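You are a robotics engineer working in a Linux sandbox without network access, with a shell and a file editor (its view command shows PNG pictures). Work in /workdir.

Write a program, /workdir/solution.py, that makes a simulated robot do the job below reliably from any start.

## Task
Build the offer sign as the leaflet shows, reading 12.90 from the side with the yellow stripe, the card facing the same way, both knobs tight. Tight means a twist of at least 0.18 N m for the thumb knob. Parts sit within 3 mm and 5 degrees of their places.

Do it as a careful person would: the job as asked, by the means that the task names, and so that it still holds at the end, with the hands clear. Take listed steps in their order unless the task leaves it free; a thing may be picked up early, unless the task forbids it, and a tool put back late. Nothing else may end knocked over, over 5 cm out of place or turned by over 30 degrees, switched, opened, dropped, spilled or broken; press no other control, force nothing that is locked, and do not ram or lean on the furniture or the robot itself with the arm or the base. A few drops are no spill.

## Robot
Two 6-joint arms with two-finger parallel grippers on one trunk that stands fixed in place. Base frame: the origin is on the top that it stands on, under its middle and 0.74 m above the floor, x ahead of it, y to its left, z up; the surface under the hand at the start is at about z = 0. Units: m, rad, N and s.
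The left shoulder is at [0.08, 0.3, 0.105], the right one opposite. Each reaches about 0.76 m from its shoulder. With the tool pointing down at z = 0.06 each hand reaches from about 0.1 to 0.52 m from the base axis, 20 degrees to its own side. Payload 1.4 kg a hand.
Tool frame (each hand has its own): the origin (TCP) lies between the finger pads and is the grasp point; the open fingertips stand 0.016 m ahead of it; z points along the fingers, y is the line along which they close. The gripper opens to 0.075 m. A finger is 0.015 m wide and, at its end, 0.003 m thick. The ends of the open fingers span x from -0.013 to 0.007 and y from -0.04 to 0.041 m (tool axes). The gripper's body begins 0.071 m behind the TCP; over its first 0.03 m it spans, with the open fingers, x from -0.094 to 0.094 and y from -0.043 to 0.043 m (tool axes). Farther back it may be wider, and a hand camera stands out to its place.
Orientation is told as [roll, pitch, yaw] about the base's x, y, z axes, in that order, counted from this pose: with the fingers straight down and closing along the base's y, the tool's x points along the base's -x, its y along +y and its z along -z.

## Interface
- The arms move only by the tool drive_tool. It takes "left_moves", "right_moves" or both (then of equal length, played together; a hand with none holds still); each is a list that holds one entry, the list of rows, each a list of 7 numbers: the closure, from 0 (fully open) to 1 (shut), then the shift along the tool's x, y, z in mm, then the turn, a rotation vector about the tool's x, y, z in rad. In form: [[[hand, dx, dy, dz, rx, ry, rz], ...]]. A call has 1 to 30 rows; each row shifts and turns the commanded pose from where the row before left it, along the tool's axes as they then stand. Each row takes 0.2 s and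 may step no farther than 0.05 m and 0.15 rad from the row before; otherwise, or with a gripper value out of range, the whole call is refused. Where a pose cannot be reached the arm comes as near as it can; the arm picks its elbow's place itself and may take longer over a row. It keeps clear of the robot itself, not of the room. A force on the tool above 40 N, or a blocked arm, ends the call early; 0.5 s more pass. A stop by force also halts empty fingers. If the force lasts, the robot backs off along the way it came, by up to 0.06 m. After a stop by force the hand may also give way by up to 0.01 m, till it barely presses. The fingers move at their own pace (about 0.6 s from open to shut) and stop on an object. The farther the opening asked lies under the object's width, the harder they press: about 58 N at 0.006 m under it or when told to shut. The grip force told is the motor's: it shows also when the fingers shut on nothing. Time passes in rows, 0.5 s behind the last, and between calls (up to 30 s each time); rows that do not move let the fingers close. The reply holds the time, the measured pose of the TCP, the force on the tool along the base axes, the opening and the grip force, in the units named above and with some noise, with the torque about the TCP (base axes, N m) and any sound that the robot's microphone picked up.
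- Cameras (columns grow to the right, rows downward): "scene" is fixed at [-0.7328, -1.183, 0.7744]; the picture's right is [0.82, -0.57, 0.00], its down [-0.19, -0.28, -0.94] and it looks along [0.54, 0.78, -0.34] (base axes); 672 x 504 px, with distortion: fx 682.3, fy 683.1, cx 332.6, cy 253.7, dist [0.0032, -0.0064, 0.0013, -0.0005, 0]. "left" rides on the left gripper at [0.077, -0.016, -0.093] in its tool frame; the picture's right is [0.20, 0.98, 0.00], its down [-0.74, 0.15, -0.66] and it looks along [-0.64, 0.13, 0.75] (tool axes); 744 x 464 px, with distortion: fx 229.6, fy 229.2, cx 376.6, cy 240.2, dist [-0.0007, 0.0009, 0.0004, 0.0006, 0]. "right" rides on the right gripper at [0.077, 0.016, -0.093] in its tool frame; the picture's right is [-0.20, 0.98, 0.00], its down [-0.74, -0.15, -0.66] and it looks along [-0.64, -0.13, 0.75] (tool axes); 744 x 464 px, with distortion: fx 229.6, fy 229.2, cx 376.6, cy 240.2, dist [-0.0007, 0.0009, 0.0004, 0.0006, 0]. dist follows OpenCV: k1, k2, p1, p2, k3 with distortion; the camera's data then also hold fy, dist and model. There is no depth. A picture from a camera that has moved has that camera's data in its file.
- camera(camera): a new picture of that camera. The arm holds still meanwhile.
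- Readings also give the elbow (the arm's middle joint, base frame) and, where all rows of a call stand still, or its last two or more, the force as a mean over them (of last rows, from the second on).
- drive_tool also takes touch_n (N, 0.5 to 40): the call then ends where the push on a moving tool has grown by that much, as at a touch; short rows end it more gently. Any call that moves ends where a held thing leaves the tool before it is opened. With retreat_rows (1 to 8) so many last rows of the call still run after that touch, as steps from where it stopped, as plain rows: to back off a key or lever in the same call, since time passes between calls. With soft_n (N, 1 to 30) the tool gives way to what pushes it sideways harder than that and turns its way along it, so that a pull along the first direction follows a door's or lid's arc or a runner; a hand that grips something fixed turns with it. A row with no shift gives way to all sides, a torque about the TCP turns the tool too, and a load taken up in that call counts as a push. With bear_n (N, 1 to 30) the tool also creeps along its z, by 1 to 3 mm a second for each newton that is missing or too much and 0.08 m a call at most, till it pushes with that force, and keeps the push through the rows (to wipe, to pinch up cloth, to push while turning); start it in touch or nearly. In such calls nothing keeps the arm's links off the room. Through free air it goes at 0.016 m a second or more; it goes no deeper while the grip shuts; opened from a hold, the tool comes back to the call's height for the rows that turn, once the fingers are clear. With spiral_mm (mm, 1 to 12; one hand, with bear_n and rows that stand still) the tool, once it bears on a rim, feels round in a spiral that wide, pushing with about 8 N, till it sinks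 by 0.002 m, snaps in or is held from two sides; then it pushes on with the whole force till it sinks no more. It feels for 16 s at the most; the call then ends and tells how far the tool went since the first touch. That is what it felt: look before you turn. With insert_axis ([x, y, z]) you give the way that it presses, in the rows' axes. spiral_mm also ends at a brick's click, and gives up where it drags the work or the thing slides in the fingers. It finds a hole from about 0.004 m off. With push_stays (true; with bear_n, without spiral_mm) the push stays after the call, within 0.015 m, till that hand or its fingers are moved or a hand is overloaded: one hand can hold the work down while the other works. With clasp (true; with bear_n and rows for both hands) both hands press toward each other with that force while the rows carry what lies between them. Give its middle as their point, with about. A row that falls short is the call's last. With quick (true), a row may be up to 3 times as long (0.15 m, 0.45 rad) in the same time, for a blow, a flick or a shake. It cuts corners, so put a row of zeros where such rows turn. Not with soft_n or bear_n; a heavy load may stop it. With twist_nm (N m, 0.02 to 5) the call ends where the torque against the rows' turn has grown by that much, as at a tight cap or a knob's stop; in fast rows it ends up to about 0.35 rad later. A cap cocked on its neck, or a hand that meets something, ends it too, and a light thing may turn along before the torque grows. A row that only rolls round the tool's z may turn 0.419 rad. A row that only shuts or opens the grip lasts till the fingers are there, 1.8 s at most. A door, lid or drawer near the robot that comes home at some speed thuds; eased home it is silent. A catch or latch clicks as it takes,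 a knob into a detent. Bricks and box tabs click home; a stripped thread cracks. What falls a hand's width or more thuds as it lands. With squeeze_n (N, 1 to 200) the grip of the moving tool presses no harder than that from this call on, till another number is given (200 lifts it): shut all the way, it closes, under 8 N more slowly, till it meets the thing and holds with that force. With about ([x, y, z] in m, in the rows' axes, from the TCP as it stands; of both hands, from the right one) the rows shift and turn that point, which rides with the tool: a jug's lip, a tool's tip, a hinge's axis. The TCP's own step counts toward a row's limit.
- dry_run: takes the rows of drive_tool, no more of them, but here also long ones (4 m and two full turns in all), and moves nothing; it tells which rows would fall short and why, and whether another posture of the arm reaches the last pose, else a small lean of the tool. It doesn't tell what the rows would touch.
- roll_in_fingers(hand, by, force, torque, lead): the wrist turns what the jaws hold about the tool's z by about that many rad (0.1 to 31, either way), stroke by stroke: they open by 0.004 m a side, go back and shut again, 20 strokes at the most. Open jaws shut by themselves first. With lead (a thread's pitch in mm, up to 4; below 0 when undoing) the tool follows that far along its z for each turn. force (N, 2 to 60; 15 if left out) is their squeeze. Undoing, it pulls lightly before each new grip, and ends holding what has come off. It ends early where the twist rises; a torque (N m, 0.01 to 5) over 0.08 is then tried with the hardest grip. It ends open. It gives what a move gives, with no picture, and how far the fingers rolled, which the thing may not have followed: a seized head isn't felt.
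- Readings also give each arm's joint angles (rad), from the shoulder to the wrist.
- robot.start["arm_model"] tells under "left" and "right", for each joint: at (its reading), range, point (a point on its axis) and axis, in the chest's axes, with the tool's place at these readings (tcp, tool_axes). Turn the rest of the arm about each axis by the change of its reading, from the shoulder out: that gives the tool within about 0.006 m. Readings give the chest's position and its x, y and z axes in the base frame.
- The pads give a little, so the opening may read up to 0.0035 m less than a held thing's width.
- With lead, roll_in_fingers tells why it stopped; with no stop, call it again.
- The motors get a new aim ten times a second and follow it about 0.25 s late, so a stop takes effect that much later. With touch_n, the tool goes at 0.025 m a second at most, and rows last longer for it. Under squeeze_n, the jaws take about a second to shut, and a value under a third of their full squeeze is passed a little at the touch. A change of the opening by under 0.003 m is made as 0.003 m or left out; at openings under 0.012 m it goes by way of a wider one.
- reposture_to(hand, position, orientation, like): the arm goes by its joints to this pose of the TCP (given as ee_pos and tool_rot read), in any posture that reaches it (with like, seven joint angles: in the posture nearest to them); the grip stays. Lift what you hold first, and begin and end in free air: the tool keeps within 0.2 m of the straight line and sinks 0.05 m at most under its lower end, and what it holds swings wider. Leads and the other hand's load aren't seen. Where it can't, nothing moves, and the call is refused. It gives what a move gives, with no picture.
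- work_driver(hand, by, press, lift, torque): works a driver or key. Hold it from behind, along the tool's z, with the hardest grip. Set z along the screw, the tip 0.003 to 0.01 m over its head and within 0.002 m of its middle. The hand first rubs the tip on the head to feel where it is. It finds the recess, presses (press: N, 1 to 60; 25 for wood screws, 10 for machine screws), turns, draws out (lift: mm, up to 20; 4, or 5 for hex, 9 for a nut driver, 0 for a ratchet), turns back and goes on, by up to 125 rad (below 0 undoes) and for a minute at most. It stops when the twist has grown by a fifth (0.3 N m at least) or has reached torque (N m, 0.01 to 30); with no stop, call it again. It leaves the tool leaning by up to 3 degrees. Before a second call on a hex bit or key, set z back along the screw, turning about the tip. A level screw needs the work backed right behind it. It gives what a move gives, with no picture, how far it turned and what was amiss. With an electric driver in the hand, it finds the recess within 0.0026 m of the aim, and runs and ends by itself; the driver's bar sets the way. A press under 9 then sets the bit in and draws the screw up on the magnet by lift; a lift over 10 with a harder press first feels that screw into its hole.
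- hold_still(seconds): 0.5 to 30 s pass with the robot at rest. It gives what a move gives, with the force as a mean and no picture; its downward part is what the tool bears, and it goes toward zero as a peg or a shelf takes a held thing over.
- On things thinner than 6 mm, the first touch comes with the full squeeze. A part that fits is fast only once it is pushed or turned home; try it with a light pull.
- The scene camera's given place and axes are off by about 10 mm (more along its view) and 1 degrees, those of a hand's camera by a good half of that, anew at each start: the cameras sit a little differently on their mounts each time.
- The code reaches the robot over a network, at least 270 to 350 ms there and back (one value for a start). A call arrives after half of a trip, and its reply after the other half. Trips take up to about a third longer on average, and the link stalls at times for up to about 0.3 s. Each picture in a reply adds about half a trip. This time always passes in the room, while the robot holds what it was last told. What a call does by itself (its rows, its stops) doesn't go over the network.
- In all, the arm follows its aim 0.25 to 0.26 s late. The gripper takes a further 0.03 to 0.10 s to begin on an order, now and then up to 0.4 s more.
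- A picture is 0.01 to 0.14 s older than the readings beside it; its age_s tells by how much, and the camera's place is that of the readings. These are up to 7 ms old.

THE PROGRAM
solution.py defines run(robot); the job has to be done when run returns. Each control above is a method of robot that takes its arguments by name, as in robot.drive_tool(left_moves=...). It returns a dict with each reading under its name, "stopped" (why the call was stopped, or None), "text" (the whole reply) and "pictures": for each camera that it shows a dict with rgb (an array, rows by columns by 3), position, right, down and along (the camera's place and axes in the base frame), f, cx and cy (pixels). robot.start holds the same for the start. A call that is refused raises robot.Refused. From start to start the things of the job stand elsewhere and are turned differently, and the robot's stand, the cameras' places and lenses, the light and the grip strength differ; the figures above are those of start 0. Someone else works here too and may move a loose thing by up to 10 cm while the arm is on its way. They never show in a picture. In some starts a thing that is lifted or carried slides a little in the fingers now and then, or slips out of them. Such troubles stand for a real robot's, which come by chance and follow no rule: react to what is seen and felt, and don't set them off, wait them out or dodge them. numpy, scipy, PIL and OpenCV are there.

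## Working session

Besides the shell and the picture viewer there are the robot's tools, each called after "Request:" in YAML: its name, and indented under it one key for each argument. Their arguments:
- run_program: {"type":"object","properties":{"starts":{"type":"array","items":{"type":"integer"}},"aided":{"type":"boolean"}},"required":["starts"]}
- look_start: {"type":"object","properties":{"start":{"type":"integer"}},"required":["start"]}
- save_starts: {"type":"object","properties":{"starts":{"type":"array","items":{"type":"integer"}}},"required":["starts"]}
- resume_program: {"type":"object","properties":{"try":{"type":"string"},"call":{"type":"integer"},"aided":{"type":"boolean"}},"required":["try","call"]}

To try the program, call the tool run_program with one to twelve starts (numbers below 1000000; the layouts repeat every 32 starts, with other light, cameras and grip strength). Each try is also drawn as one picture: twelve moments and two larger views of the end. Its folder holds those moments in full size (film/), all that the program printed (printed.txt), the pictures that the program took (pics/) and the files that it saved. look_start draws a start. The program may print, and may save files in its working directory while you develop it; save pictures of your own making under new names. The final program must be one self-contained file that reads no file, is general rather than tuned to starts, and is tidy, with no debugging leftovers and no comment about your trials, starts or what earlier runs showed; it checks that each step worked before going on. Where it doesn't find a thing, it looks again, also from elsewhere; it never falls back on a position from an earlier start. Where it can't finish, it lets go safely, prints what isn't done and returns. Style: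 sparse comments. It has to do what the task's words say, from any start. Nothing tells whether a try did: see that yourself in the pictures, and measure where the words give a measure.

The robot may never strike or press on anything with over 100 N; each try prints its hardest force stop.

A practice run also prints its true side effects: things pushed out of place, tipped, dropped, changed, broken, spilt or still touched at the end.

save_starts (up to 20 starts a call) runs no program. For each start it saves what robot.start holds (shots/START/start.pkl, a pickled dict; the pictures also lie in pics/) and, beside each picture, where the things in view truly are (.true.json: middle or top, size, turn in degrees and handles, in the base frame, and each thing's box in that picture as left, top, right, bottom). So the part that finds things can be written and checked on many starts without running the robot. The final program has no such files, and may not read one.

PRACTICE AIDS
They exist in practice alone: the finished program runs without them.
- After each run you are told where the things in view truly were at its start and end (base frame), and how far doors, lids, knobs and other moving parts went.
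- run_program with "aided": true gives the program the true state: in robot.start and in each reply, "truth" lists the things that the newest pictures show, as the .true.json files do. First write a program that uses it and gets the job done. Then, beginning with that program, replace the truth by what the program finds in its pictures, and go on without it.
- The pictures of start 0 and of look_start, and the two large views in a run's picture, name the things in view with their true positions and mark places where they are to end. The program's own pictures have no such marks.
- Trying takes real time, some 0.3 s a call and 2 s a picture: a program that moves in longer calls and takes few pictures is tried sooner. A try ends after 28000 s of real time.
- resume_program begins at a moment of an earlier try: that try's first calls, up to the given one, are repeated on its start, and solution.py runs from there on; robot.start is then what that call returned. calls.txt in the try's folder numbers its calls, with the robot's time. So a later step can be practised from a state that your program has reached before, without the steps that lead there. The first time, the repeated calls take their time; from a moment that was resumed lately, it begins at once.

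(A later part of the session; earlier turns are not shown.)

```bash
cd /workdir && grep "trouble\|found\|rake\|=====\|plan\|landed\|dragged" runs/028_start38/log.txt | grep -v "tile\|post" | cut -c1-170; grep -c rake runs/02[3-8]*/log.txt | grep -v ":0"; cat dev/plans.py
```

```text
===== finding the parts call 3 cpu 0 clock 2.8
===== drawing far parts nearer call 129 cpu 62 clock 330.1
 129 plan None knob bel [-169.9, 385.8, 10.0] tilt [-0.2, -0.1] yaw 97.2 err [1.2, -0.3, -0.0] 22.2 t0
 129 rake left [ 2.9575 -0.6372  0.11    0.    ] knob bel [-169.9, 385.8, 10.0] tilt [-0.2, -0.1] yaw 97.2 err [1.2, -0.3, -0.0] 22.2 t0
 139 landed [ 4.7 -1.9  9.9] knob bel [-169.8, 384.6, 10.0] tilt [-0.8, 0.4] yaw 97.9 err [1.4, -1.5, 0.0] 22.9 t0
 140 dragged [ 3.5 -2.2  7.2] knob bel [-169.8, 384.6, 10.0] tilt [-0.8, 0.4] yaw 97.9 err [1.4, -1.5, 0.0] 22.9 t0
 142 dragged [-111.     1.5   -9.9] knob bel [-169.8, 384.6, 10.0] tilt [-0.8, 0.4] yaw 97.9 err [-0.0, 8.4, 0.0] 22.9 t0
 162 found None knob bel [-170.2, 378.1, 10.1] tilt [-0.7, 1.3] yaw -166.4 err [-0.5, 1.9, 0.1] 28.6 t0
 162 plan None knob bel [-170.2, 378.1, 10.1] tilt [-0.7, 1.3] yaw -166.4 err [-0.5, 1.9, 0.1] 28.6 t0
 162 rake left [ 2.5474 -0.6967  0.11    0.    ] knob bel [-170.2, 378.1, 10.1] tilt [-0.7, 1.3] yaw -166.4 err [-0.5, 1.9, 0.1] 28.6 t0
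 168 trouble: the knob is not where it was None knob bel [-170.2, 378.1, 10.1] tilt [-0.7, 1.3] yaw -166.4 err [-0.5, 2.0, 0.1] 28.6 t0
 189 found None knob bel [-170.6, 377.9, 10.1] tilt [-0.6, 1.2] yaw -6.5 err [-0.9, 1.7, 0.1] 8.5 t0
 189 plan None knob bel [-170.6, 377.9, 10.1] tilt [-0.6, 1.2] yaw -6.5 err [-0.9, 1.7, 0.1] 8.5 t0
 189 rake left [ 2.5479 -0.6967  0.11    0.    ] knob bel [-170.6, 377.9, 10.1] tilt [-0.6, 1.2] yaw -6.5 err [-0.9, 1.7, 0.1] 8.5 t0
 196 landed [ -0.7  -7.1 -10.2] knob bel [-170.6, 377.9, 10.1] tilt [-0.6, 1.2] yaw -6.5 err [-0.2, 1.0, 0.1] 8.5 t2
 197 dragged [-0.7 -5.8 -9. ] knob bel [-170.6, 377.9, 10.1] tilt [-0.6, 1.2] yaw -6.5 err [-0.9, 1.7, 0.1] 8.5 t0
 199 dragged [ 19.   97.2 -10. ] knob bel [-170.6, 377.9, 10.1] tilt [-0.6, 1.2] yaw -6.5
 219 found None knob bel [-162.5, 279.8, 10.1] tilt [-0.3, 0.7] yaw -138.5 err [0.1, 1.2, 0.1] -36.5 t0
===== the price call 349 cpu 105 clock 834.5
===== the card rail call 655 cpu 158 clock 1505.9
 655 plan [ 1.8334 -1.      1.      0.    ] card rail bel [-291.5, 127.7, 9.8] tilt [4.0, -6.1] yaw -179.9 err [-0.2, 0.4, -0.2] 0.1 t0
===== the card call 734 cpu 170 clock 1721.9
 734 plan [ 0.552 -1.     1.     0.   ] card bel [-30.0, 211.6, 42.9] tilt [2.3, 2.9] yaw -21.5 err [0.4, 1.5, -0.1] 0.5 t0
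===== the top rail call 770 cpu 175 clock 1793.1
 770 plan [4.8137 1.     0.     0.    ] top rail bel [-338.0, 178.5, 5.2] tilt [0.2, 2.5] yaw 0.4 err [-0.8, 1.0, -0.8] 0.4 t0
 798 plan [ 0.9054 -1.      1.      0.    ] top rail bel [195.5, 6.3, 6.0] tilt [-0.8, -0.9] yaw -110.4 err [1.0, -0.1, -0.0] -0.4 t0
===== the knobs call 857 cpu 194 clock 1959.7
 857 plan [0.2777 1.     1.     0.    ] knob bel [-188.3, 48.9, 9.6] tilt [-7.1, 3.7] yaw -58.4 err [-0.2, 0.8, -0.4] -19.4 t0
1052 plan None knob bel [-162.9, 281.5, 11.2] tilt [-1.1, 2.9] yaw -137.9 err [-0.3, 2.9, 1.2] -35.9 t0
1052 rake left [ 1.2578 -0.887   0.11    0.    ] knob bel [-162.9, 281.5, 11.2] tilt [-1.1, 2.9] yaw -137.9 err [-0.3, 2.9, 1.2] -35.9 t0
1056 trouble: the knob is not where it was None knob bel [-162.9, 281.5, 11.2] tilt [-1.1, 2.9] yaw -137.9 err [-0.3, 2.9, 1.2] -35.9 t0
1076 found None knob bel [-162.9, 279.6, 10.1] tilt [-0.2, 1.4] yaw 130.1 err [-0.3, 1.0, 0.1] -37.9 t0
1076 plan None knob bel [-162.9, 279.6, 10.1] tilt [-0.2, 1.4] yaw 130.1 err [-0.3, 1.0, 0.1] -37.9 t0
1076 rake left [ 1.208 -0.887  0.11   0.   ] knob bel [-162.9, 279.6, 10.1] tilt [-0.2, 1.4] yaw 130.1 err [-0.3, 1.0, 0.1] -37.9 t0
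1083 landed [  4.2   5.7 -11.8] knob bel [-162.9, 279.6, 10.1] tilt [-0.2, 1.4] yaw 130.1 err [0.4, -1.1, -0.9] -38.9 t8
1084 dragged [ 0.8  4.  -9.9] knob bel [-162.9, 279.6, 10.1] tilt [-0.2, 1.4] yaw 130.1 err [-0.3, 1.0, 0.1] -38.9 t0
1086 dragged [-76.8 -81.4   8.2] knob bel [-162.9, 279.6, 10.1] tilt [-0.2, 1.4] yaw 130.1 err [1.8, 39.9, -3.9] 34.1 t90
1105 found None knob bel [-165.2, 237.2, 13.8] tilt [-60.6, 998.2] yaw -176.5 err [-0.4, -2.5, -0.2] -2.5 t90
1105 plan [1.1277 1.     0.     0.    ] knob bel [-165.2, 237.2, 13.8] tilt [-60.6, 998.2] yaw -176.5 err [-0.4, -2.5, -0.2] -2.5 t90
1130 plan [0.2075 1.     1.     0.    ] knob bel [-153.4, -141.9, 13.8] tilt [-989.5, 144.2] yaw -98.3 err [5.0, -1.9, -0.2] -1.3 t90
1179 trouble: the knob does not go in None knob bel [100.5, 1.2, 195.4] tilt [7.1, -25.3] yaw 150.2 err [0.8, -0.9, 1.4] -17.8 t178 hand [-0.4, 1.3, 15.9]
1201 trouble: the knob does not go in None knob bel [96.5, 0.6, 193.3] tilt [6.5, -23.8] yaw 150.6 err [0.3, 0.6, -0.7] -17.4 t177 hand [-0.2, 0.0, 15.1]
1225 trouble: the knob does not go in None knob bel [100.6, 1.6, 193.5] tilt [-9.2, -12.8] yaw -179.7 err [0.9, 0.9, -0.5] -17.7 t178 hand [-1.6, 1.4, 14.5]
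1258 trouble: the knob does not go in None knob bel [99.3, 1.9, 194.1] tilt [-8.4, -12.9] yaw -179.3 err [0.3, 0.5, 0.1] -17.3 t177 hand [-0.8, 1.3, 15.1]
1275 plan [0.2075 1.     1.     0.    ] knob bel [168.3, -18.0, 13.8] tilt [804.0, 594.6] yaw 126.5 err [-7.1, -1.0, -0.2] -3.5 t90
1333 trouble: the knob is not where it was None knob bel [100.0, 0.0, 189.0] tilt [0.0, 0.0] yaw 150.0
1333 trouble: the knob is not where it was None knob bel [100.0, 0.0, 189.0] tilt [0.0, 0.0] yaw 150.0
1401 found None knob bel [107.7, 270.6, 10.0] tilt [-0.3, 0.1] yaw -41.6 err [0.3, 1.9, -0.0] -16.6 t0
1401 plan [ 0.408 -1.     1.     0.   ] knob bel [107.7, 270.6, 10.0] tilt [-0.3, 0.1] yaw -41.6 err [0.3, 1.9, -0.0] -16.6 t0
runs/025_start4/log.txt:2
runs/025_start6/log.txt:3
runs/025_start7/log.txt:1
runs/028_start36/log.txt:4
runs/028_start38/log.txt:5
from lay import *
def desc(p):
    if p is None: return 'NONE'
    t=p.seat.poses()[-1]@p.grasp;z=t[:3,2];tilt=np.degrees(np.arccos(-z[2]))*np.sign(t[2,0]+1e-9)
    tip=apply(p.grasp,TIP)*1000
    return '%s%.1f w%d t%d (%d,%d)'%(p.arm.name[0],p.cost,p.width*1000,tilt,tip[0],tip[2])+(' d%d'%(1000*p.seat.path[-1][2]) if p.seat.path[-1][2] else '')
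def fake_rake(j,thing):
    st=j.best_stroke(thing)
    if not st: return 'NONE'
    c,a,ps,pu=st;d=pos(ps[3])-pos(ps[1])
    for e in (thing,*pu): e.T=shifted(e.T,.9*d)
    return 'RAKE %s c%.1f p%d len%d push%d'%(a.name[0],c,np.degrees(np.arccos(-ps[0,2,2])),1000*norm(d),len(pu))
for s,th in layouts().items():
    if len(sys.argv)>1 and s not in sys.argv[1:]: continue
    j=job_for(th,Builder);out=[];t0=time.time();b=j.base
    for t in (*j.rails,*j.knobs):
        for _ in range(4):
            if t.T is None or j.in_reach_later(t): break
            p=j.plan(t,knob_seats(b,.1) if t in j.knobs else rail_seats(b,t.shape,[0]),by_table=True)
            if p: t.T=p.seat.poses()[-1]
            r=desc(p) if p else fake_rake(j,t);print('  early',t.name,r)
            if r=='NONE': break
    steps=[(j.posts[0],post_seats(b,-.1)),(j.posts[1],post_seats(b,.1)),(j.rails[0],rail_seats(b,TILE_RAIL,[0,.01,.02,.035,.06]))]
    steps+=[(j.tile[m],tile_seats(j.rails[0],m)) for m in '.2910']
    steps+=[(j.rails[1],rail_seats(b,CARD_RAIL,[0,.015])),(j.card,card_seats(j.rails[1])),(j.rails[2],rail_seats(b,TOP_RAIL,[0]))]
    steps+=[(k,knob_seats(b,x)) for k,x in zip(j.knobs,(-.1,.1))]
    for thing,S in steps:
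        o=[]
        for _ in range(4):
            p=j.plan(thing,S);o.append(desc(p))
            if p is None:
                o[-1]=fake_rake(j,thing)
                if o[-1]=='NONE': break
                continue
            if p.seat.final: break
            thing.T=p.seat.poses()[-1]
        out.append(' > '.join(o));thing.T=S[0].bearer.T@S[0].local;j.built.add(thing)
    print(s,'%.0fs'%(time.time()-t0),' | '.join(n+':'+o for n,o in zip('P P TR . 2 9 1 0 CR C TOP K K'.split(),out)),flush=True)
```

```bash
cd /workdir && export OMP_NUM_THREADS=1 && cat dev/lay.py dev/addlay.py tools/plan_view.py | head -70
```

```text
# offline layouts from the truth
from off import *
import re,json,os
SH={'base':BASE,'holder':HOLDER,'card':CARD,'post':POST,'knob':KNOB,'tile rail':TILE_RAIL,'card rail':CARD_RAIL,'top rail':TOP_RAIL}
MARK=dict(one='1',two='2',nine='9',zero='0',three='3',six='6',point='.')
class Fake:
    Refused=Exception
    start=pickle.load(open('/workdir/shots/1/start.pkl','rb'))
    def hold_still(self,**k): return self.start
    def dry_run(self,**k): return {'text':''}
    def camera(self,**k): return self.start
def layouts():
    return json.load(open('/workdir/data/layouts.json'))
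def job_for(truth,cls):
    j=cls(Fake());j.unseen=[];j.tile={};used=set()
    for a in j.arms: a.q=a.goal=a.aim=mirrored(a,PARK)
    for t in truth:
        n=tname(t['name']);c=[x for x in j.things if x.name==n and x not in used]
        if not c: continue
        x=c[0];used.add(x);T=tpose(t)
        if n=='leaflet': T=T@frame((0,-0.0295,0),LEAFLET_LEAN)
        if n=='tile': m=MARK[t['name'].split()[1]];x.shape=TILES[m];j.tile[m]=x
        j.put(x,T)
    return j
from off import *
import json,re
L=json.load(open('/workdir/data/layouts.json'))
for f in sorted(glob.glob('/workdir/runs/*_start*/s0.pkl')):
    s=int(re.search(r'start(\d+)',f)[1])%32
    if str(s) in L: continue
    try: j=restore(f)
    except Exception as e: print(f,e);continue
    L[str(s)]=[{k:(list(map(float,v)) if k=='centre' else v) for k,v in t.items() if k in('name','centre','yaw')} for t in j.truth];print('added',s,len(L[str(s)]))
json.dump(L,open('/workdir/data/layouts.json','w'));print(sorted(map(int,L)))
import sys;sys.path.insert(0,'/workdir/tools')
from truth import *
from mont import mont
import cv2
col={'tile rail':(0,0,220),'card rail':(255,255,255),'top rail':(40,40,40),'sign post':(200,200,0),'offer card':(0,200,0),'thumb knob':(0,0,0),'sign base':(60,60,60),'post holder':(40,110,170),'offer sign leaflet':(200,200,200)}
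def draw(th,S=330):
    im=np.full((int(0.95*S),int(1.8*S),3),140,np.uint8)
    P=lambda x,y:(int((1.0-y)*S),int((0.82-x)*S))
    for y in (0.3,-0.3):
        cv2.circle(im,P(0.06,y),int(0.04*S),(255,0,0),2)
        for r in (0.3,0.5): cv2.circle(im,P(0.06,y),int(r*S),(200,130,130),1)
    cv2.circle(im,P(0,0),int(0.045*S),(255,0,0),2)
    for t in sorted(th,key=lambda t:-t['size'][0]*t['size'][1]):
        a=np.radians(t['yaw']);u=np.array([np.cos(a),np.sin(a)]);v=np.array([-u[1],u[0]]);c=np.array(t['centre'][:2]);sx,sy=t['size'][:2]
        pts=np.array([P(*(c+i*u*sx/2+j*v*sy/2)) for i,j in((1,1),(1,-1),(-1,-1),(-1,1))])
        cc=col.get(t['name'],(0,230,255) if 'tile' in t['name'] else (255,0,255))
        cv2.fillPoly(im,[pts],cc)
        if t['name'].endswith('tile'):
            cv2.putText(im,{'one':'1','two':'2','nine':'9','zero':'0','three':'3','six':'6','point':'.'}[t['name'].split()[1]],(P(*c)[0]+5,P(*c)[1]),0,0.4,(0,0,160),1)
    return im
if __name__=='__main__':
    a,b=int(sys.argv[1]),int(sys.argv[2])
    mont([draw(things(s)) for s in range(a,b)],sys.argv[3],3,1.0,[str(s) for s in range(a,b)])
```

View /workdir/runs/028_start38/film.png

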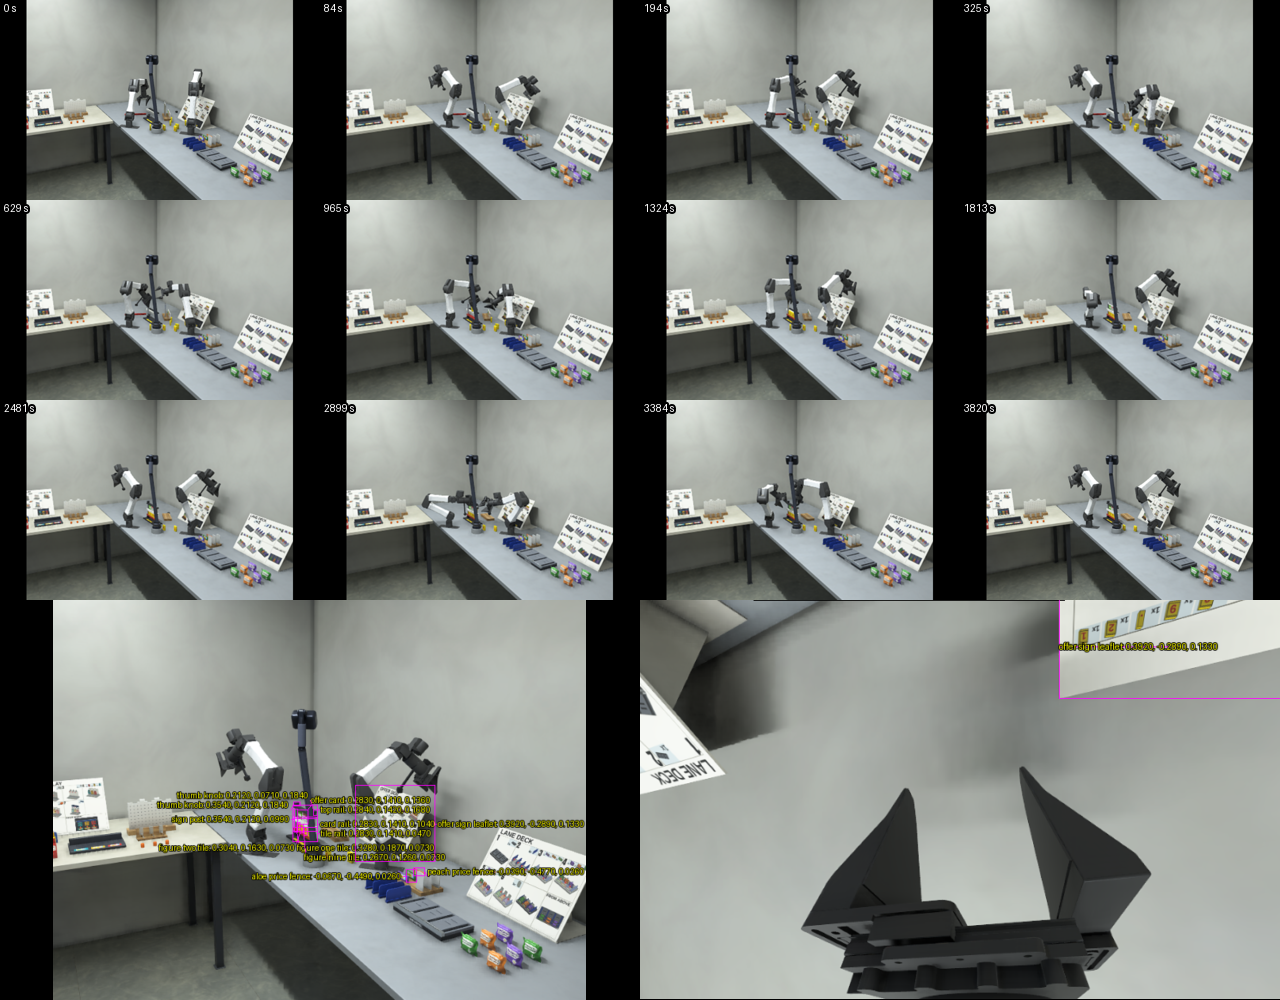

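```bash
cd /workdir && export OMP_NUM_THREADS=1 && python dev/addlay.py | tail -5; (timeout 570 python dev/plans.py $(seq 0 2 31) > /tmp/p0.txt 2>&1 &  timeout 570 python dev/plans.py $(seq 1 2 31) > /tmp/p1.txt 2>&1; wait); cat /tmp/p0.txt /tmp/p1.txt | awk '/early/{print} !/early/{printf "%s %s", $1,$2; n=split($0,a,"|"); for(i=1;i<=n;i++) if (a[i]~/RAKE|NONE/) printf " |%s", a[i]; print ""}'
```

```text
added 27 18
added 28 21
added 29 22
added 31 20
[0, 1, 2, 3, 4, 5, 6, 7, 8, 9, 10, 11, 12, 13, 14, 15, 16, 17, 18, 19, 20, 21, 22, 23, 24, 25, 26, 27, 28, 29, 30, 31]
0 14s
  early top rail l6.7 w24 t30 (-33,0)
2 13s
  early top rail RAKE l c0.7 p55 len110 push0
  early top rail RAKE l c0.6 p27 len110 push0
  early top rail RAKE l c2.8 p22 len49 push2
4 13s
  early knob RAKE l c2.3 p45 len110 push0
6 23s
8 18s
30 16s
12 17s
16 18s
18 16s
20 23s
10 15s
14 20s
  early knob l1.4 w28 t14 (0,-3)
22 38s
24 15s
26 21s
28 22s
1 19s
3 19s
5 15s
  early top rail RAKE l c-0.2 p22 len109 push0
7 15s
9 20s
11 10s
13 19s
19 18s
15 17s
17 16s
21 40s
23 15s
25 21s
27 24s | 0:NONE 
29 19s
31 25s
```

```bash
cd /workdir && export OMP_NUM_THREADS=1 && grep "plan" runs/028_start27/log.txt | cut -c1-150; cat > dev/far.py <<'EOF'
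from lay import *
import plan_view
ims=[]
for s,name in (('4','top rail'),('6','knob'),('7','top rail'),('27','0')):
    th=layouts()[s];j=job_for(th,Builder)
    for t in ([j.tile[name]] if name in j.tile else [x for x in j.things if x.name==name]):
        print(s,name,pos(t.T),[round(float(norm((apply(t.T,t.shape.rim)-a.home)[:,:2]).min()),3) for a in j.arms],[np.isfinite(j.hold_costs(a,t,lifted(t.T))).sum() for a in j.arms])
    S=400;im=np.full((int(1.0*S),int(1.6*S),3),150,np.uint8);P=lambda p:(int((1.0-p[1])*S),int((0.85-p[0])*S))
    for T,h in j.obstacles():
        c=apply(T,grid([-1,1],[-1,1],[-1,1])*h);cv2.polylines(im,[cv2.convexHull(np.array([P(p) for p in c]))],True,(0,0,0) if c[:,2].max()>.06 else (0,0,255),1)
    for a in j.arms: cv2.circle(im,P(a.home),int(.7*S),(255,0,0),1)
    ims.append(im)
sheet(ims,2)
EOF
python dev/far.py
```

```text
 125 plan [ 0.1956 -1.      1.      0.    ] post bel [-36.2, 156.5, 91.1] tilt [1.6, -3.6] yaw -3.1 err [0.8, 0.5, 0.1] -1.1 t0
 155 plan [ 0.5751 -1.      1.      0.    ] post bel [23.7, 154.2, 90.3] tilt [0.0, -3.0] yaw -2.7 err [0.7, 0.2, -0.7] 0.3 t0
 189 plan [ 2.0973 -1.      1.      0.035 ] tile rail bel [-185.7, 218.8, 6.9] tilt [0.8, -0.1] yaw -93.3 err [-0.7, 0.8, -0.1] -0.3 t0
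 230 plan [ 0.2533 -1.      1.      0.    ] tile . bel [306.0, 179.5, 25.1] tilt [-3.8, -3.7] yaw -140.6 err [2.0, 1.5, 0.1] -1.6 t0
 269 plan [ 1.8088 -1.      1.      0.    ] tile 2 bel [248.3, -146.3, 25.0] tilt [-4.1, 3.5] yaw -105.9 err [1.3, -1.3, 0.0] 0.1 t0
 310 plan [ 0.6934 -1.      1.      0.    ] tile 9 bel [170.3, 64.6, 25.2] tilt [-2.6, -2.8] yaw -59.7 err [1.3, 0.6, 0.2] 0.3 t0
 349 plan [ 2.1502 -1.      0.      0.    ] tile 1 bel [178.4, -26.9, 25.2] tilt [-5.4, -0.0] yaw 64.9 err [1.4, 0.1, 0.2] -0.1 t0
 379 plan [ 0.9123 -1.      1.      0.    ] tile 1 bel [223.3, 130.4, 25.1] tilt [0.0, -0.1] yaw -106.0 err [1.3, 1.4, 0.1] -0.0 t0
 413 plan [ 1.2384 -1.      1.      0.    ] tile 0 bel [406.1, -89.0, 24.8] tilt [-5.0, 2.0] yaw -103.8 err [2.1, 0.0, -0.2] 0.2 t0
 459 plan [0.8934 1.     1.     0.    ] card rail bel [-386.4, 67.1, 10.2] tilt [2.5, -2.4] yaw 14.3 err [-1.4, 1.1, 0.2] 0.3 t0
 538 plan [ 0.184 -1.     1.     0.   ] card bel [-5.1, 199.8, 43.0] tilt [0.4, 2.8] yaw -2.3 err [-0.1, 0.8, 0.0] -0.3 t0
 575 plan [1.078 1.    1.    0.   ] top rail bel [-370.0, 269.7, 5.9] tilt [-0.7, 0.8] yaw -92.3 err [-2.0, 0.7, -0.1] -0.3 t0
    self.carry(thing, plan, seats)
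4 top rail [0.591 0.759 0.006] [0.688, 1.141] [np.int64(0), np.int64(0)]
6 knob [ 0.677 -0.011  0.01 ] [0.678, 0.668] [np.int64(0), np.int64(0)]
6 knob [0.45 0.24 0.01] [0.381, 0.653] [np.int64(175), np.int64(0)]
7 top rail [0.506 0.64  0.006] [0.548, 0.975] [np.int64(0), np.int64(0)]
27 0 [ 0.111 -0.604  0.025] [0.893, 0.295] [np.int64(0), np.int64(400)]
```

View /workdir/view/a.png

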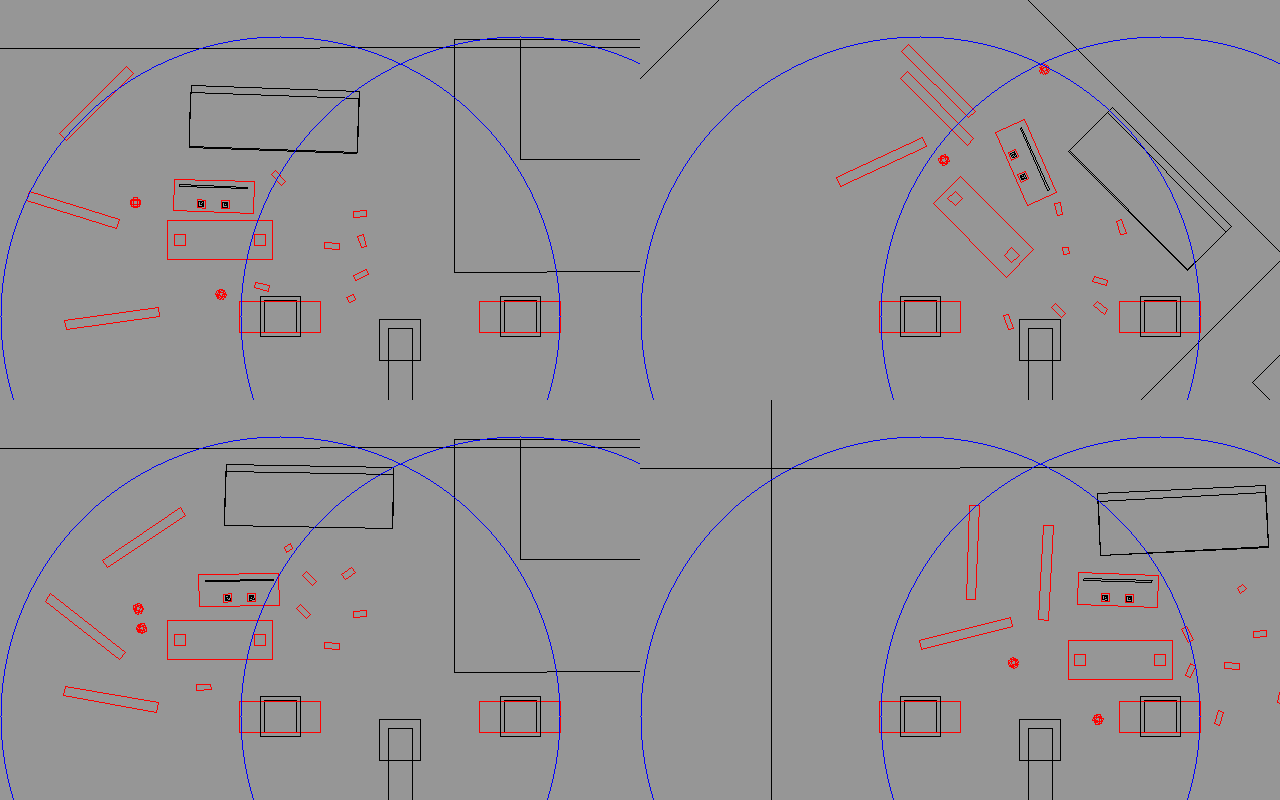

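```bash
cd /workdir && grep -H "STOP" runs/0[12]*/printed.txt | cut -c1-130 | head -30; echo; for d in runs/02[3-8]*; do echo "$d: $(grep trouble $d/log.txt 2>/dev/null | sed 's/ None.*//; s/trouble: //; s/the //; s/ is not where it was/ ASTRAY/' | uniq | tr -s ' ' | tr '\n' ';' | cut -c1-230)"; done
```

```text
runs/028_start27/printed.txt:STOP 749 stopped in row 15 (left hand): the force on the tool changed by as much as was asked; the co
runs/028_start36/printed.txt:STOP 731 stopped in row 7 (left hand): the held thing left the tool; the commanded pose is now the me
runs/028_start36/printed.txt:STOP 895 stopped in row 7 (left hand): the held thing left the tool; the commanded pose is now the me

runs/023_start10: 
runs/023_start11: 
runs/023_start12: 
runs/023_start13: 
runs/023_start14: 
runs/023_start15: 
runs/023_start16: 
runs/023_start17: 
runs/023_start18: 
runs/023_start19: 
runs/023_start20: 
runs/023_start30: 
runs/024_start1:  195 tile rail ASTRAY; 395 tile rail ASTRAY; 410 tile 0 ASTRAY; 434 tile 3 ASTRAY; 459 tile rail ASTRAY;
runs/024_start12:  279 tile . has slid in the fingers; 304 tile . has slid in the fingers; 471 tile 9 does not go in; 518 tile 9 does not go in; 565 tile 9 does not go in; 612 tile 9 does not go in; 679 tile 9 does not go in; 726 tile 9 does not go
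runs/025_start1:  735 knob does not go in; 962 out of left arm's reach;1041 knob ASTRAY;
runs/025_start10:  655 knob ASTRAY; 679 knob ASTRAY; 733 knob does not go in; 777 knob does not go in; 811 knob ASTRAY;
runs/025_start14:  522 tile 1 ASTRAY;
runs/025_start15:  283 out of right arm's reach; 410 out of right arm's reach; 584 tile 1 ASTRAY; 720 out of right arm's reach; 922 card does not go in; 950 card does not go in; 997 card does not go in;1021 card does not go in;1096 card does not go
runs/025_start17:  675 knob ASTRAY; 749 knob ASTRAY; 790 knob ASTRAY; 828 knob ASTRAY; 867 knob ASTRAY; 918 knob ASTRAY; 954 knob ASTRAY;
runs/025_start4:  270 post does not go in; 455 tile 2 does not go in; 499 tile 2 does not go in;1068 knob ASTRAY;
runs/025_start6:  197 post ASTRAY; 669 card rail does not go in; 770 card does not go in; 816 card does not go in; 852 top rail ASTRAY; 968 knob ASTRAY; 999 out of left arm's reach;1045 knob ASTRAY;
runs/025_start7:  965 knob ASTRAY;1004 knob ASTRAY;
runs/026_start0: 
runs/027_start21:  561 card does not go in; 600 card does not go in;
runs/027_start22:  389 tile 2 does not go in; 594 tile 0 does not go in; 644 tile 0 does not go in; 687 tile 0 does not go in; 713 hand does not get to the tile 0; 778 tile 0 does not go in; 820 tile 0 does not go in; 863 tile 0 does not go in; 923
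runs/027_start23:  200 tile rail ASTRAY; 852 knob ASTRAY;1129 knob does not go in;1154 knob ASTRAY;
runs/027_start24:  199 tile rail ASTRAY;
runs/027_start25:  959 knob ASTRAY;
runs/027_start26: 
runs/028_start27:  634 top rail does not go in; 678 top rail does not go in; 708 top rail does not go in; 743 top rail does not go in;
runs/028_start28: 
runs/028_start29: 
runs/028_start31:  202 top rail ASTRAY;1015 knob does not go in;
runs/028_start36:  575 top rail ASTRAY; 621 card does not go in; 732 top rail ASTRAY; 787 top rail does not go in; 813 top rail does not go in; 840 top rail does not go in; 862 top rail does not go in; 896 top rail ASTRAY;
runs/028_start38:  168 knob ASTRAY;1056 knob ASTRAY;1179 knob does not go in;1201 knob does not go in;1225 knob does not go in;1258 knob does not go in;1333 knob ASTRAY;
runs/028_start54:  418 tile 9 does not go in;
runs/028_start55:  721 out of right arm's reach;
```

```bash
cd /workdir && export OMP_NUM_THREADS=1 && cat > dev/t6.py <<'EOF'
from lay import *
for f in ('s1','s7'):
    j=restore(f'/workdir/runs/028_start38/{f}.pkl');j.drive.robot=Fake();j.tried=[]
    k=max(j.knobs,key=lambda k:k.T[0,3]);print(pos(k.T),k.T[2,2],j.in_reach_later(k))
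    for a in j.arms:
        c=j.hold_costs(a,k,lifted(k.T));print(a.name,np.isfinite(c).sum(),c.min())
j=job_for(layouts()['27'],Builder);print([(t.name) for t in j.things if t.T is None])
EOF
python dev/t6.py
```

```text
[0.5945 0.0581 0.0101] -0.9999997043077475 True
left 1 1.2999602545900195
right 0 inf
[0.5959 0.0572 0.0112] -0.999997832264922 True
left 4 0.4180649790572631
right 1 0.7265936278258627
[]
```

```bash
cd /workdir && export OMP_NUM_THREADS=1 && cat > src/q_rake.py <<'EOF'
# ---------------------------------------------------------------- drawing far things nearer

Stroke = namedtuple("Stroke", "cost arm poses press pushed")
# How far past the thing's middle and under its top the fingertips go, their push, the stroke's length and a cost.
RAKINGS = [(past, 0.007, 0, past + length, 10 * past - 15 * length) for past, length in grid([0.024, 0.034, 0.048], [0.04, 0.1])]
RAKINGS.append((0.007, -0.002, 4, 0.035, 3))


class Raker(Turner):
    """Draws a thing that lies too far away to be grasped over the table, with the shut fingers behind it or on it."""

    def rake_strokes(self, arm, thing, low):
        fixed = self.obstacles(low)
        swing, pitch, roll = grid(np.arange(-0.6, 0.61, 0.15), np.arange(0.3, 1, 0.08), [-1.6, 0, 1.6]).T
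        offsets = [0, -0.2, 0.2, -0.35, 0.35] if thing in self.rails else [0]
        for offset, veer, raking in itertools.product(offsets, [0, -0.3, 0.3, -0.6, 0.6], RAKINGS):
            past, depth, press, length, cost = raking
            spot = apply(thing.T, offset * thing.shape.size * EX) * [1, 1, 2]
            bearing = np.arctan2(*(spot - arm.home)[1::-1])
            pull = -length * rot(2, bearing + veer)[:, 0]
            swept = apply(shifted(thing.T, np.outer(np.linspace(0.2, 0.9, 8), pull)), thing.shape.rim)
            turns = rot(2, bearing + swing) @ rot(1, -pitch) @ rot(2, roll) @ DOWN
            stages = np.array([0.03 * EZ, 0 * EZ, pull / 2, pull, pull + 0.03 * EZ])[:, None]
            poses = frame(spot - past * unit(pull) - depth * EZ + stages - turns @ TIP, turns)
            q = arm.solve(poses)
            room = 1.0 * (within_limits(q).all(0) & (gaps_to_boxes(swept, 0, fixed).min() > 0.015))
            for stage, boxes in zip(q, [self.obstacles([thing] if press else [])] * 2 + [fixed] * 3):
                left = room > 0.008
                room[left] = np.minimum(room[left], self.clearance(arm, stage[left], 0, boxes, working=True, alone=True))
            pushed = [each for each in low if each is not thing and gaps_to_boxes(swept, 0, each.boxes()).min() < 0.01]
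            costs = (cost + pitch + abs(swing) / 2 + ramp(room, 0.025, 0.008) + ramp(q[1, :, 2] - ELBOW_BEND, 0.7, 0.2)
                     + 3 * norm(spot - arm.home) - 2 * abs(offset) + abs(veer) + 2 * len(pushed))
            for k in np.flatnonzero(room > 0.008):
                yield Stroke(costs[k], arm, poses[:, k], press, pushed)

    def best_stroke(self, thing):
        low = [each for each in self.loose_things() if each in (thing, *self.rails, *self.knobs)]
        strokes = [stroke for arm in self.arms if thing.T[2, 3] < 0.016 for stroke in self.rake_strokes(arm, thing, low)]
        return min(strokes, key=lambda stroke: stroke.cost, default=None)

    def rake(self, thing, stroke):
        """Gives the things that have been moved."""
        arm, drive = stroke.arm, self.drive
        pull, poses = pos(stroke.poses[3]) - pos(stroke.poses[1]), inv(thing.T) @ stroke.poses
        note("rake " + arm.name, [stroke.cost, stroke.press, norm(pull), len(stroke.pushed)], thing)
        self.park(self.other(arm))
        self.go(arm, self.stand_off(arm, thing.T @ poses[0], 0.06))
        self.check_table(arm, thing)
        drive.grip(arm, 0, LIGHT_GRIP)
        poses = thing.T @ poses
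        self.go(arm, arm.solve(poses[0]))
        drive.line(arm, poses[1], push=0)
        note("landed", r1(apply(inv(thing.T) @ arm.tool(), TIP)), thing)
        for T in poses[[1, 3]]:
            drive.line(arm, T, 0.003, drive.lead(arm, arm.solve(T), -stroke.press * EZ, TIP))
            note("dragged", r1(apply(inv(thing.T) @ arm.tool(), TIP)), thing)
        drive.line(arm, shifted(arm.tool(), 0.03 * EZ), push=0)
        for each in (thing, *stroke.pushed):
            self.put(each, shifted(each.T, 0.7 * pull))
        return [thing, *stroke.pushed]
EOF
python - <<'EOF'
import sys;sys.path.insert(0,'tools')
from ed import *
rep('dev/plans.py','c,a,ps,pu=st;d=pos(ps[3])-pos(ps[1])','c,a,ps,pr,pu=st;d=pos(ps[3])-pos(ps[1])')
rep('dev/plans.py',"return 'RAKE %s c","return ('TOP' if pr else 'HOOK')+str(r1(apply(inv(thing.T)@ps[1],TIP)))+'RAKE %s c")
rep('dev/plans.py',"    for e in (thing,*pu): e.T=shifted(e.T,.9*d)\n","    txt=('TOP' if pr else 'HOOK')+str(r1(apply(inv(thing.T)@ps[1],TIP)))\n    for e in (thing,*pu): e.T=shifted(e.T,.8*d)\n")
rep('dev/plans.py',"return ('TOP' if pr else 'HOOK')+str(r1(apply(inv(thing.T)@ps[1],TIP)))+","return txt+")
EOF
(timeout 500 python dev/plans.py 4 7 & timeout 500 python dev/plans.py 6 27; wait) | cut -c1-420
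```

```text
  early top rail TOP[-82.9, 7.0, 8.0]RAKE l c5.4 p53 len35 push0
  early top rail HOOK[-84.8, 48.0, -1.0]RAKE l c2.5 p53 len148 push0
  early top rail HOOK[-64.7, 28.9, -1.0]RAKE l c2.2 p21 len74 push0
4 32s P:l0.2 w12 t-37 (0,-2) | P:l0.3 w12 t-22 (0,14) | TR:l2.1 w24 t-37 (-76,0) d35 | .:l0.1 w17 t-14 (0,-2) | 2:l4.3 w14 t14 (13,7) > l1.7 w14 t-14 (-4,13) | 9:l0.6 w14 t-7 (4,13) | 1:l1.0 w14 t-37 (-10,13) | 0:l1.0 w14 t0 (13,6) | CR:l1.4 w24 t-37 (10,-2) d15 | C:l0.1 w4 t-37 (0,4) | TOP:TOP[87.7, 4.8, 8.0]RAKE l c7.0 p17 len35 push1 > l1.2 w24 t-30 (65,0) | K:l0.3 w28 t-22 (0,-4) | K:l0.5 w28 t-29 (0,-1)
  early knob HOOK[16.7, -29.6, 3.0]RAKE r c4.7 p49 len74 push0
6 35s P:l0.4 w12 t-37 (0,-2) | P:l0.4 w12 t-37 (0,-2) | TR:l1.7 w24 t30 (98,0) d10 | .:l1.3 w14 t0 (-4,12) | 2:l1.9 w14 t-14 (-4,13) | 9:r1.5 w36 t-22 (0,-2) > l0.6 w14 t-7 (4,6) | 1:l1.2 w14 t-37 (-10,13) | 0:l2.0 w37 t-45 (0,6) > l0.9 w14 t7 (13,6) | CR:l1.7 w24 t-37 (-88,-2) | C:r0.6 w4 t-29 (51,4) | TOP:l6.3 w24 t-45 (0,1) > l1.4 w24 t30 (110,0) | K:r1.7 w28 t-45 (0,-1) > l0.1 w28 t-22 (0,-4) | K:l0.3 w28 t-22 (0
27 23s P:r0.2 w12 t-37 (0,-2) | P:r0.7 w12 t29 (-4,-36) | TR:r2.1 w24 t-37 (77,0) d35 | .:r0.3 w17 t-14 (0,-2) | 2:r1.9 w14 t-14 (-4,13) | 9:r0.7 w14 t-7 (4,6) | 1:r2.3 w31 t22 (0,6) > r1.0 w14 t-37 (-10,13) | 0:NONE | CR:l0.9 w24 t-37 (99,-2) | C:r0.2 w4 t-22 (-51,4) | TOP:l1.1 w24 t-45 (-77,1) | K:r0.3 w28 t-22 (0,-4) | K:r1.1 w28 t-30 (0,-3)
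  early top rail HOOK[67.7, -43.4, -1.0]RAKE l c1.1 p30 len148 push0
7 28s P:l0.2 w12 t-37 (0,-2) | P:l0.2 w12 t-22 (0,14) | TR:l2.1 w24 t-37 (77,0) d35 | .:l0.4 w14 t-22 (-4,7) > l0.1 w17 t-14 (0,-2) | 2:l3.4 w14 t-22 (-4,-2) > l1.7 w14 t-14 (-4,13) | 9:l1.5 w14 t7 (13,6) | 1:l1.1 w14 t-37 (-10,13) | 0:l2.0 w37 t0 (0,-2) > l1.0 w14 t0 (13,6) | CR:l1.3 w24 t-30 (0,-3) d15 | C:l0.1 w4 t-37 (0,4) | TOP:l1.1 w24 t-22 (87,-1) | K:l0.4 w28 t-22 (0,-3) | K:l0.3 w28 t-30 (0,-2)
```

```bash
cd /workdir && export OMP_NUM_THREADS=1 && cat > dev/t6.py <<'EOF'
from lay import *
th=layouts()['27'];print([(t['name'],np.round(t['centre'],3).tolist(),t['yaw']) for t in th if 'tile' in t['name'] or 'base' in t['name']])
j=job_for(th,Builder);b=j.base
steps=[(j.posts[0],post_seats(b,-.1)),(j.posts[1],post_seats(b,.1)),(j.rails[0],rail_seats(b,TILE_RAIL,[0]))]+[(j.tile[m],tile_seats(j.rails[0],m)) for m in '.291']
for t,S in steps: t.T=S[0].place()
t=j.tile['0'];S=tile_seats(j.rails[0],'0');g=grasps_of(t.shape)
for a in j.arms:
    f=j.hold_costs(a,t,lifted(t.T));br=j.hold_costs(a,t,S[0].poses());print(a.name,np.isfinite(f).sum(),np.isfinite(br).sum(),np.isfinite(f+br).sum())
    for k in np.argsort(f+br+g.costs)[:8]:
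        if np.isfinite(f+br)[k]: print(k,(f+br)[k],[j.way_out(a,t,T,T@g.poses[k],g.widths[k]+OPENING) is not None for T in (t.T,S[0].place())],tightest(j,a,t.T@g.poses[k],.026,[]))
print(j.plan(t,S))
EOF
python dev/t6.py | cut -c1-700
```

```text
[('sign base', [0.2, -0.2, 0.018], -90.0), ('tile rail', [0.418, -0.015, 0.007], -3.0), ('figure one tile', [0.173, -0.377, 0.025], -25.0), ('figure two tile', [0.055, -0.447, 0.025], 164.0), ('decimal point tile', [0.378, -0.504, 0.025], 131.0), ('figure nine tile', [0.264, -0.369, 0.025], -150.0), ('figure zero tile', [0.111, -0.604, 0.025], 166.0), ('figure three tile', [0.265, -0.55, 0.025], -86.0), ('figure six tile', [0.185, -0.48, 0.025], -92.0)]
left 0 0 0
right 400 0 0
None
```

```bash
cd /workdir && export OMP_NUM_THREADS=1 && cat >> dev/t6.py <<'EOF'
for a in j.arms:
    P=S[0].poses()[:,None]@g.poses;q=a.solve(P);ok=within_limits(q).all(0)&(P[0,:,2,2]<.05);ks=np.flatnonzero(ok)
    G=np.array([j.gaps(a,q[s,ks],g.widths[ks]+o,[j.obstacles([t])],working=True,alone=True) for s,o in ((3,OPENING),(0,0),(1,0),(2,0),(3,0))])
    print(a.name,len(ks))
    for i in np.argsort(-G.min((0,2)))[:6]:
        k=ks[i];s=G[:,i].min(1).argmin();print(r1(apply(g.poses[k],TIP)),np.round(g.poses[k][:3,2],2),r1(G[:,i].min(0)),s,tightest(j,a,P[[3,0,1,2,3][s],k],g.widths[k]+OPENING*(s==0),[t],2),q[3,k].round(2))
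EOF
python dev/t6.py | tail -n +5| cut -c1-400
```

```text
left 91
[13.9, 0.0, 13.0] [ 0.71  0.   -0.71] [0.0, 93.0, 200.8, 27.8, 49.0] 0 [(np.float64(0.0), 'tile', [88.0, -19.0, -106.0], np.float64(17.0)), (np.float64(6.1), 'post', [88.0, -19.0, -106.0], np.float64(17.0))] [-1.28  0.71  1.11  0.54 -0.21 -0.2 ]
[4.6, 0.0, 13.0] [ 0.71  0.   -0.71] [-1.1, 93.0, 208.2, 28.7, 50.2] 3 [(np.float64(-1.1), 'post', [88.0, -19.0, -106.0], np.float64(17.0)), (np.float64(7.4), 'tile', [5.5, 8.5, -2.0], np.float64(1.5))] [-1.28  0.67  1.18  0.51 -0.22 -0.2 ]
[4.6, 0.0, 7.0] [ 0.71  0.   -0.71] [-2.6, 87.0, 213.1, 27.5, 49.7] 0 [(np.float64(-2.6), 'tile', [88.0, -19.0, -106.0], np.float64(17.0)), (np.float64(-0.7), 'post', [88.0, -19.0, -106.0], np.float64(17.0))] [-1.28  0.67  1.2   0.49 -0.22 -0.2 ]
[-4.6, 0.0, 7.0] [ 0.61  0.   -0.79] [-3.3, 106.2, 148.1, 28.1, 48.7] 3 [(np.float64(-3.3), 'post', [88.0, -19.0, -106.0], np.float64(17.0)), (np.float64(0.3), 'tile', [4.7, 9.3, 3.0], np.float64(2.3))] [-1.28  0.76  0.97  0.76 -0.18 -0.22]
[-4.6, 0.0, -2.0] [ 0.61  0.   -0.79] [-3.3, 97.2, 162.9, 26.5, 48.2] 3 [(np.float64(-3.3), 'post', [88.0, -19.0, -106.0], np.float64(17.0)), (np.float64(-0.0), 'tile', [5.5, 8.5, -2.0], np.float64(1.5))] [-1.28  0.76  1.01  0.72 -0.18 -0.22]
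[-4.6, 0.0, -12.0] [ 0.61  0.   -0.79] [-3.3, 87.2, 175.0, 24.8, 47.9] 3 [(np.float64(-3.3), 'post', [88.0, -19.0, -106.0], np.float64(17.0)), (np.float64(-0.0), 'tile', [5.5, 8.5, -2.0], np.float64(1.5))] [-1.28  0.76  1.05  0.68 -0.18 -0.22]
right 119
[4.6, 0.0, -2.0] [-0.13  0.   -0.99] [2.9, 148.3, 78.5, 25.6, 35.0] 4 [(np.float64(1.3), 'tile', [-25.3, -8.5, -10.0], np.float64(1.5)), (np.float64(3.9), 'post', [22.0, 6.7, -111.0], np.float64(7.0))] [ 0.37 -0.48  2.32  1.26  0.13  1.2 ]
[4.6, 0.0, -2.0] [ 0.  0. -1.] [-0.0, 149.0, 77.0, 25.9, 35.0] 4 [(np.float64(-0.0), 'tile', [-25.3, -8.5, -10.0], np.float64(1.5)), (np.float64(8.3), 'post', [33.0, 8.6, -111.0], np.float64(7.0))] [ 0.51 -0.42  2.31  1.26  0.01  1.06]
[13.9, 0.0, -12.0] [ 0.13  0.   -0.99] [-0.0, 133.6, 70.0, 23.5, 35.0] 4 [(np.float64(-0.0), 'tile', [-28.5, -8.5, -14.0], np.float64(1.5)), (np.float64(4.8), 'post', [44.0, 10.5, -111.0], np.float64(7.0))] [ 0.58 -0.36  2.34  1.24 -0.1   0.98]
[4.6, 0.0, -12.0] [ 0.13  0.   -0.99] [-0.0, 133.6, 65.9, 24.5, 35.0] 4 [(np.float64(-0.0), 'tile', [-22.1, -8.5, -6.0], np.float64(1.5)), (np.float64(6.3), 'post', [44.0, 10.5, -111.0], np.float64(7.0))] [ 0.63 -0.33  2.32  1.23 -0.1   0.94]
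[-4.6, 0.0, -2.0] [-0.26  0.   -0.97] [-0.0, 146.1, 79.6, 25.9, 35.0] 4 [(np.float64(-0.0), 'tile', [-22.1, -8.5, -6.0], np.float64(1.5)), (np.float64(0.2), 'post', [11.0, 4.9, -111.0], np.float64(7.0))] [ 0.28 -0.51  2.33  1.25  0.26  1.29]
[-4.6, 0.0, -2.0] [ 0.  0. -1.] [-0.0, 149.0, 72.6, 26.9, 35.0] 4 [(np.float64(-0.0), 'tile', [-15.7, -8.5, 2.0], np.float64(1.5)), (np.float64(9.1), 'post', [44.0, 10.5, -111.0], np.float64(7.0))] [ 0.56 -0.4   2.29  1.25  0.01  1.01]
```

```bash
cd /workdir && export OMP_NUM_THREADS=1 && cat > dev/offs.py <<'EOF'
from off import *
C=[a.cal[[OFFSET,MOUNT]].ravel() for f in sorted(glob.glob('/workdir/runs/02[5-8]*/s[47].pkl'))[::2] for a in restore(f).arms]
print(len(C));print(r1(np.min(C,0)));print(r1(np.max(C,0)));print(r1(np.std(C,0)))
EOF
python dev/offs.py; cat > dev/bring.py <<'EOF'
from lay import *
seen=set();j0=None
for s,th in layouts().items():
    b=[t for t in th if t['name']=='sign base'][0];key=(*np.round(b['centre'][:2],2),b['yaw'])
    if key in seen: continue
    seen.add(key)
    if len(seen)%2!=int(sys.argv[1]): continue
    j=job_for(th,Builder);b=j.base
    steps=[(j.posts[0],post_seats(b,-.1)),(j.posts[1],post_seats(b,.1)),(j.rails[0],rail_seats(b,TILE_RAIL,[.035,.06]))]
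    steps+=[(j.tile[m],tile_seats(j.rails[0],m)) for m in '.2910']
    steps+=[(j.rails[1],rail_seats(b,CARD_RAIL,[.015])),(j.card,card_seats(j.rails[1])),(j.rails[2],rail_seats(b,TOP_RAIL,[0]))]
    steps+=[(k,knob_seats(b,x)[:2]) for k,x in zip(j.knobs,(-.1,.1))]
    out=[]
    for (t,S),n in zip(steps,'P P TR . 2 9 1 0 CR C TOP K K'.split()):
        c=[]
        for o in (-.08,0,.08):
            for a in j.arms: a.cal[OFFSET,3]=o
            c.append(int(sum(np.isfinite(np.min([j.hold_costs(a,t,x.poses()) for x in S],0)).sum() for a in j.arms)))
        t.T=S[0].place()
        if min(c)<6: out.append('%s%s'%(n,c))
        if n=='K':
            c=[]
            for o in (-.08,.08):
                for a in j.arms: a.cal[OFFSET,3]=o
                try: c.append(len(j.stroke_for(t)[2]))
                except Failure: c.append(0)
            out.append('turn%s'%c)
    print(s,[float(k) for k in key],*out,flush=True)
EOF
(timeout 550 python dev/bring.py 0 & timeout 550 python dev/bring.py 1; wait)
```

```text
38
[-9.4, -15.1, -17.3, -99.7, -46.3, -66.4, -14.5, -6.1, -2.8, -12.7, -35.7, -6.0]
[8.1, 23.6, 8.3, 61.2, 58.3, 73.8, 11.4, 4.1, 4.0, 5.5, -4.4, 5.4]
[4.0, 7.4, 5.5, 38.2, 20.5, 36.1, 6.2, 2.2, 1.7, 3.8, 7.1, 2.4]
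0 [0.25, 0.35, -90.0] 2[2, 9, 15] 9[0, 8, 17] 1[5, 8, 8] 0[0, 5, 14] turn[19, 24] turn[16, 22]
4 [0.25, 0.45, -90.0] 2[2, 2, 2] 1[5, 5, 5] 0[0, 8, 11] turn[22, 25] turn[16, 22]
1 [0.25, -0.05, -90.0] turn[23, 25] turn[19, 24]
5 [0.25, 0.1, -90.0] 9[4, 4, 7] 1[5, 7, 8] turn[18, 22] turn[23, 24]
6 [0.28, 0.14, -135.0] 9[1, 17, 18] 0[1, 14, 17] turn[22, 25] turn[23, 24]
8 [0.2, -0.05, -90.0] turn[23, 24] turn[19, 22]
9 [0.25, 0.0, -90.0] turn[21, 25] turn[22, 25]
30 [0.35, -0.21, -45.0] 9[5, 5, 5] 1[0, 4, 4] turn[21, 24] turn[22, 24]
16 [0.25, -0.15, -90.0] 2[2, 4, 5] 1[5, 5, 5] 0[2, 10, 13] turn[22, 25] turn[16, 22]
18 [0.25, 0.15, -90.0] 9[1, 1, 3] 1[3, 6, 7] turn[16, 22] turn[23, 25]
20 [0.25, 0.05, -90.0] 9[4, 8, 9] turn[20, 24] turn[22, 25]
23 [0.2, 0.1, -90.0] 9[4, 7, 8] turn[18, 19] turn[23, 25]
27 [0.2, -0.2, -90.0] 2[3, 3, 3] 9[0, 5, 15] 1[5, 5, 5] 0[0, 0, 10] turn[22, 24] turn[8, 14]
29 [0.2, 0.05, -90.0] turn[21, 22] turn[23, 24]
```

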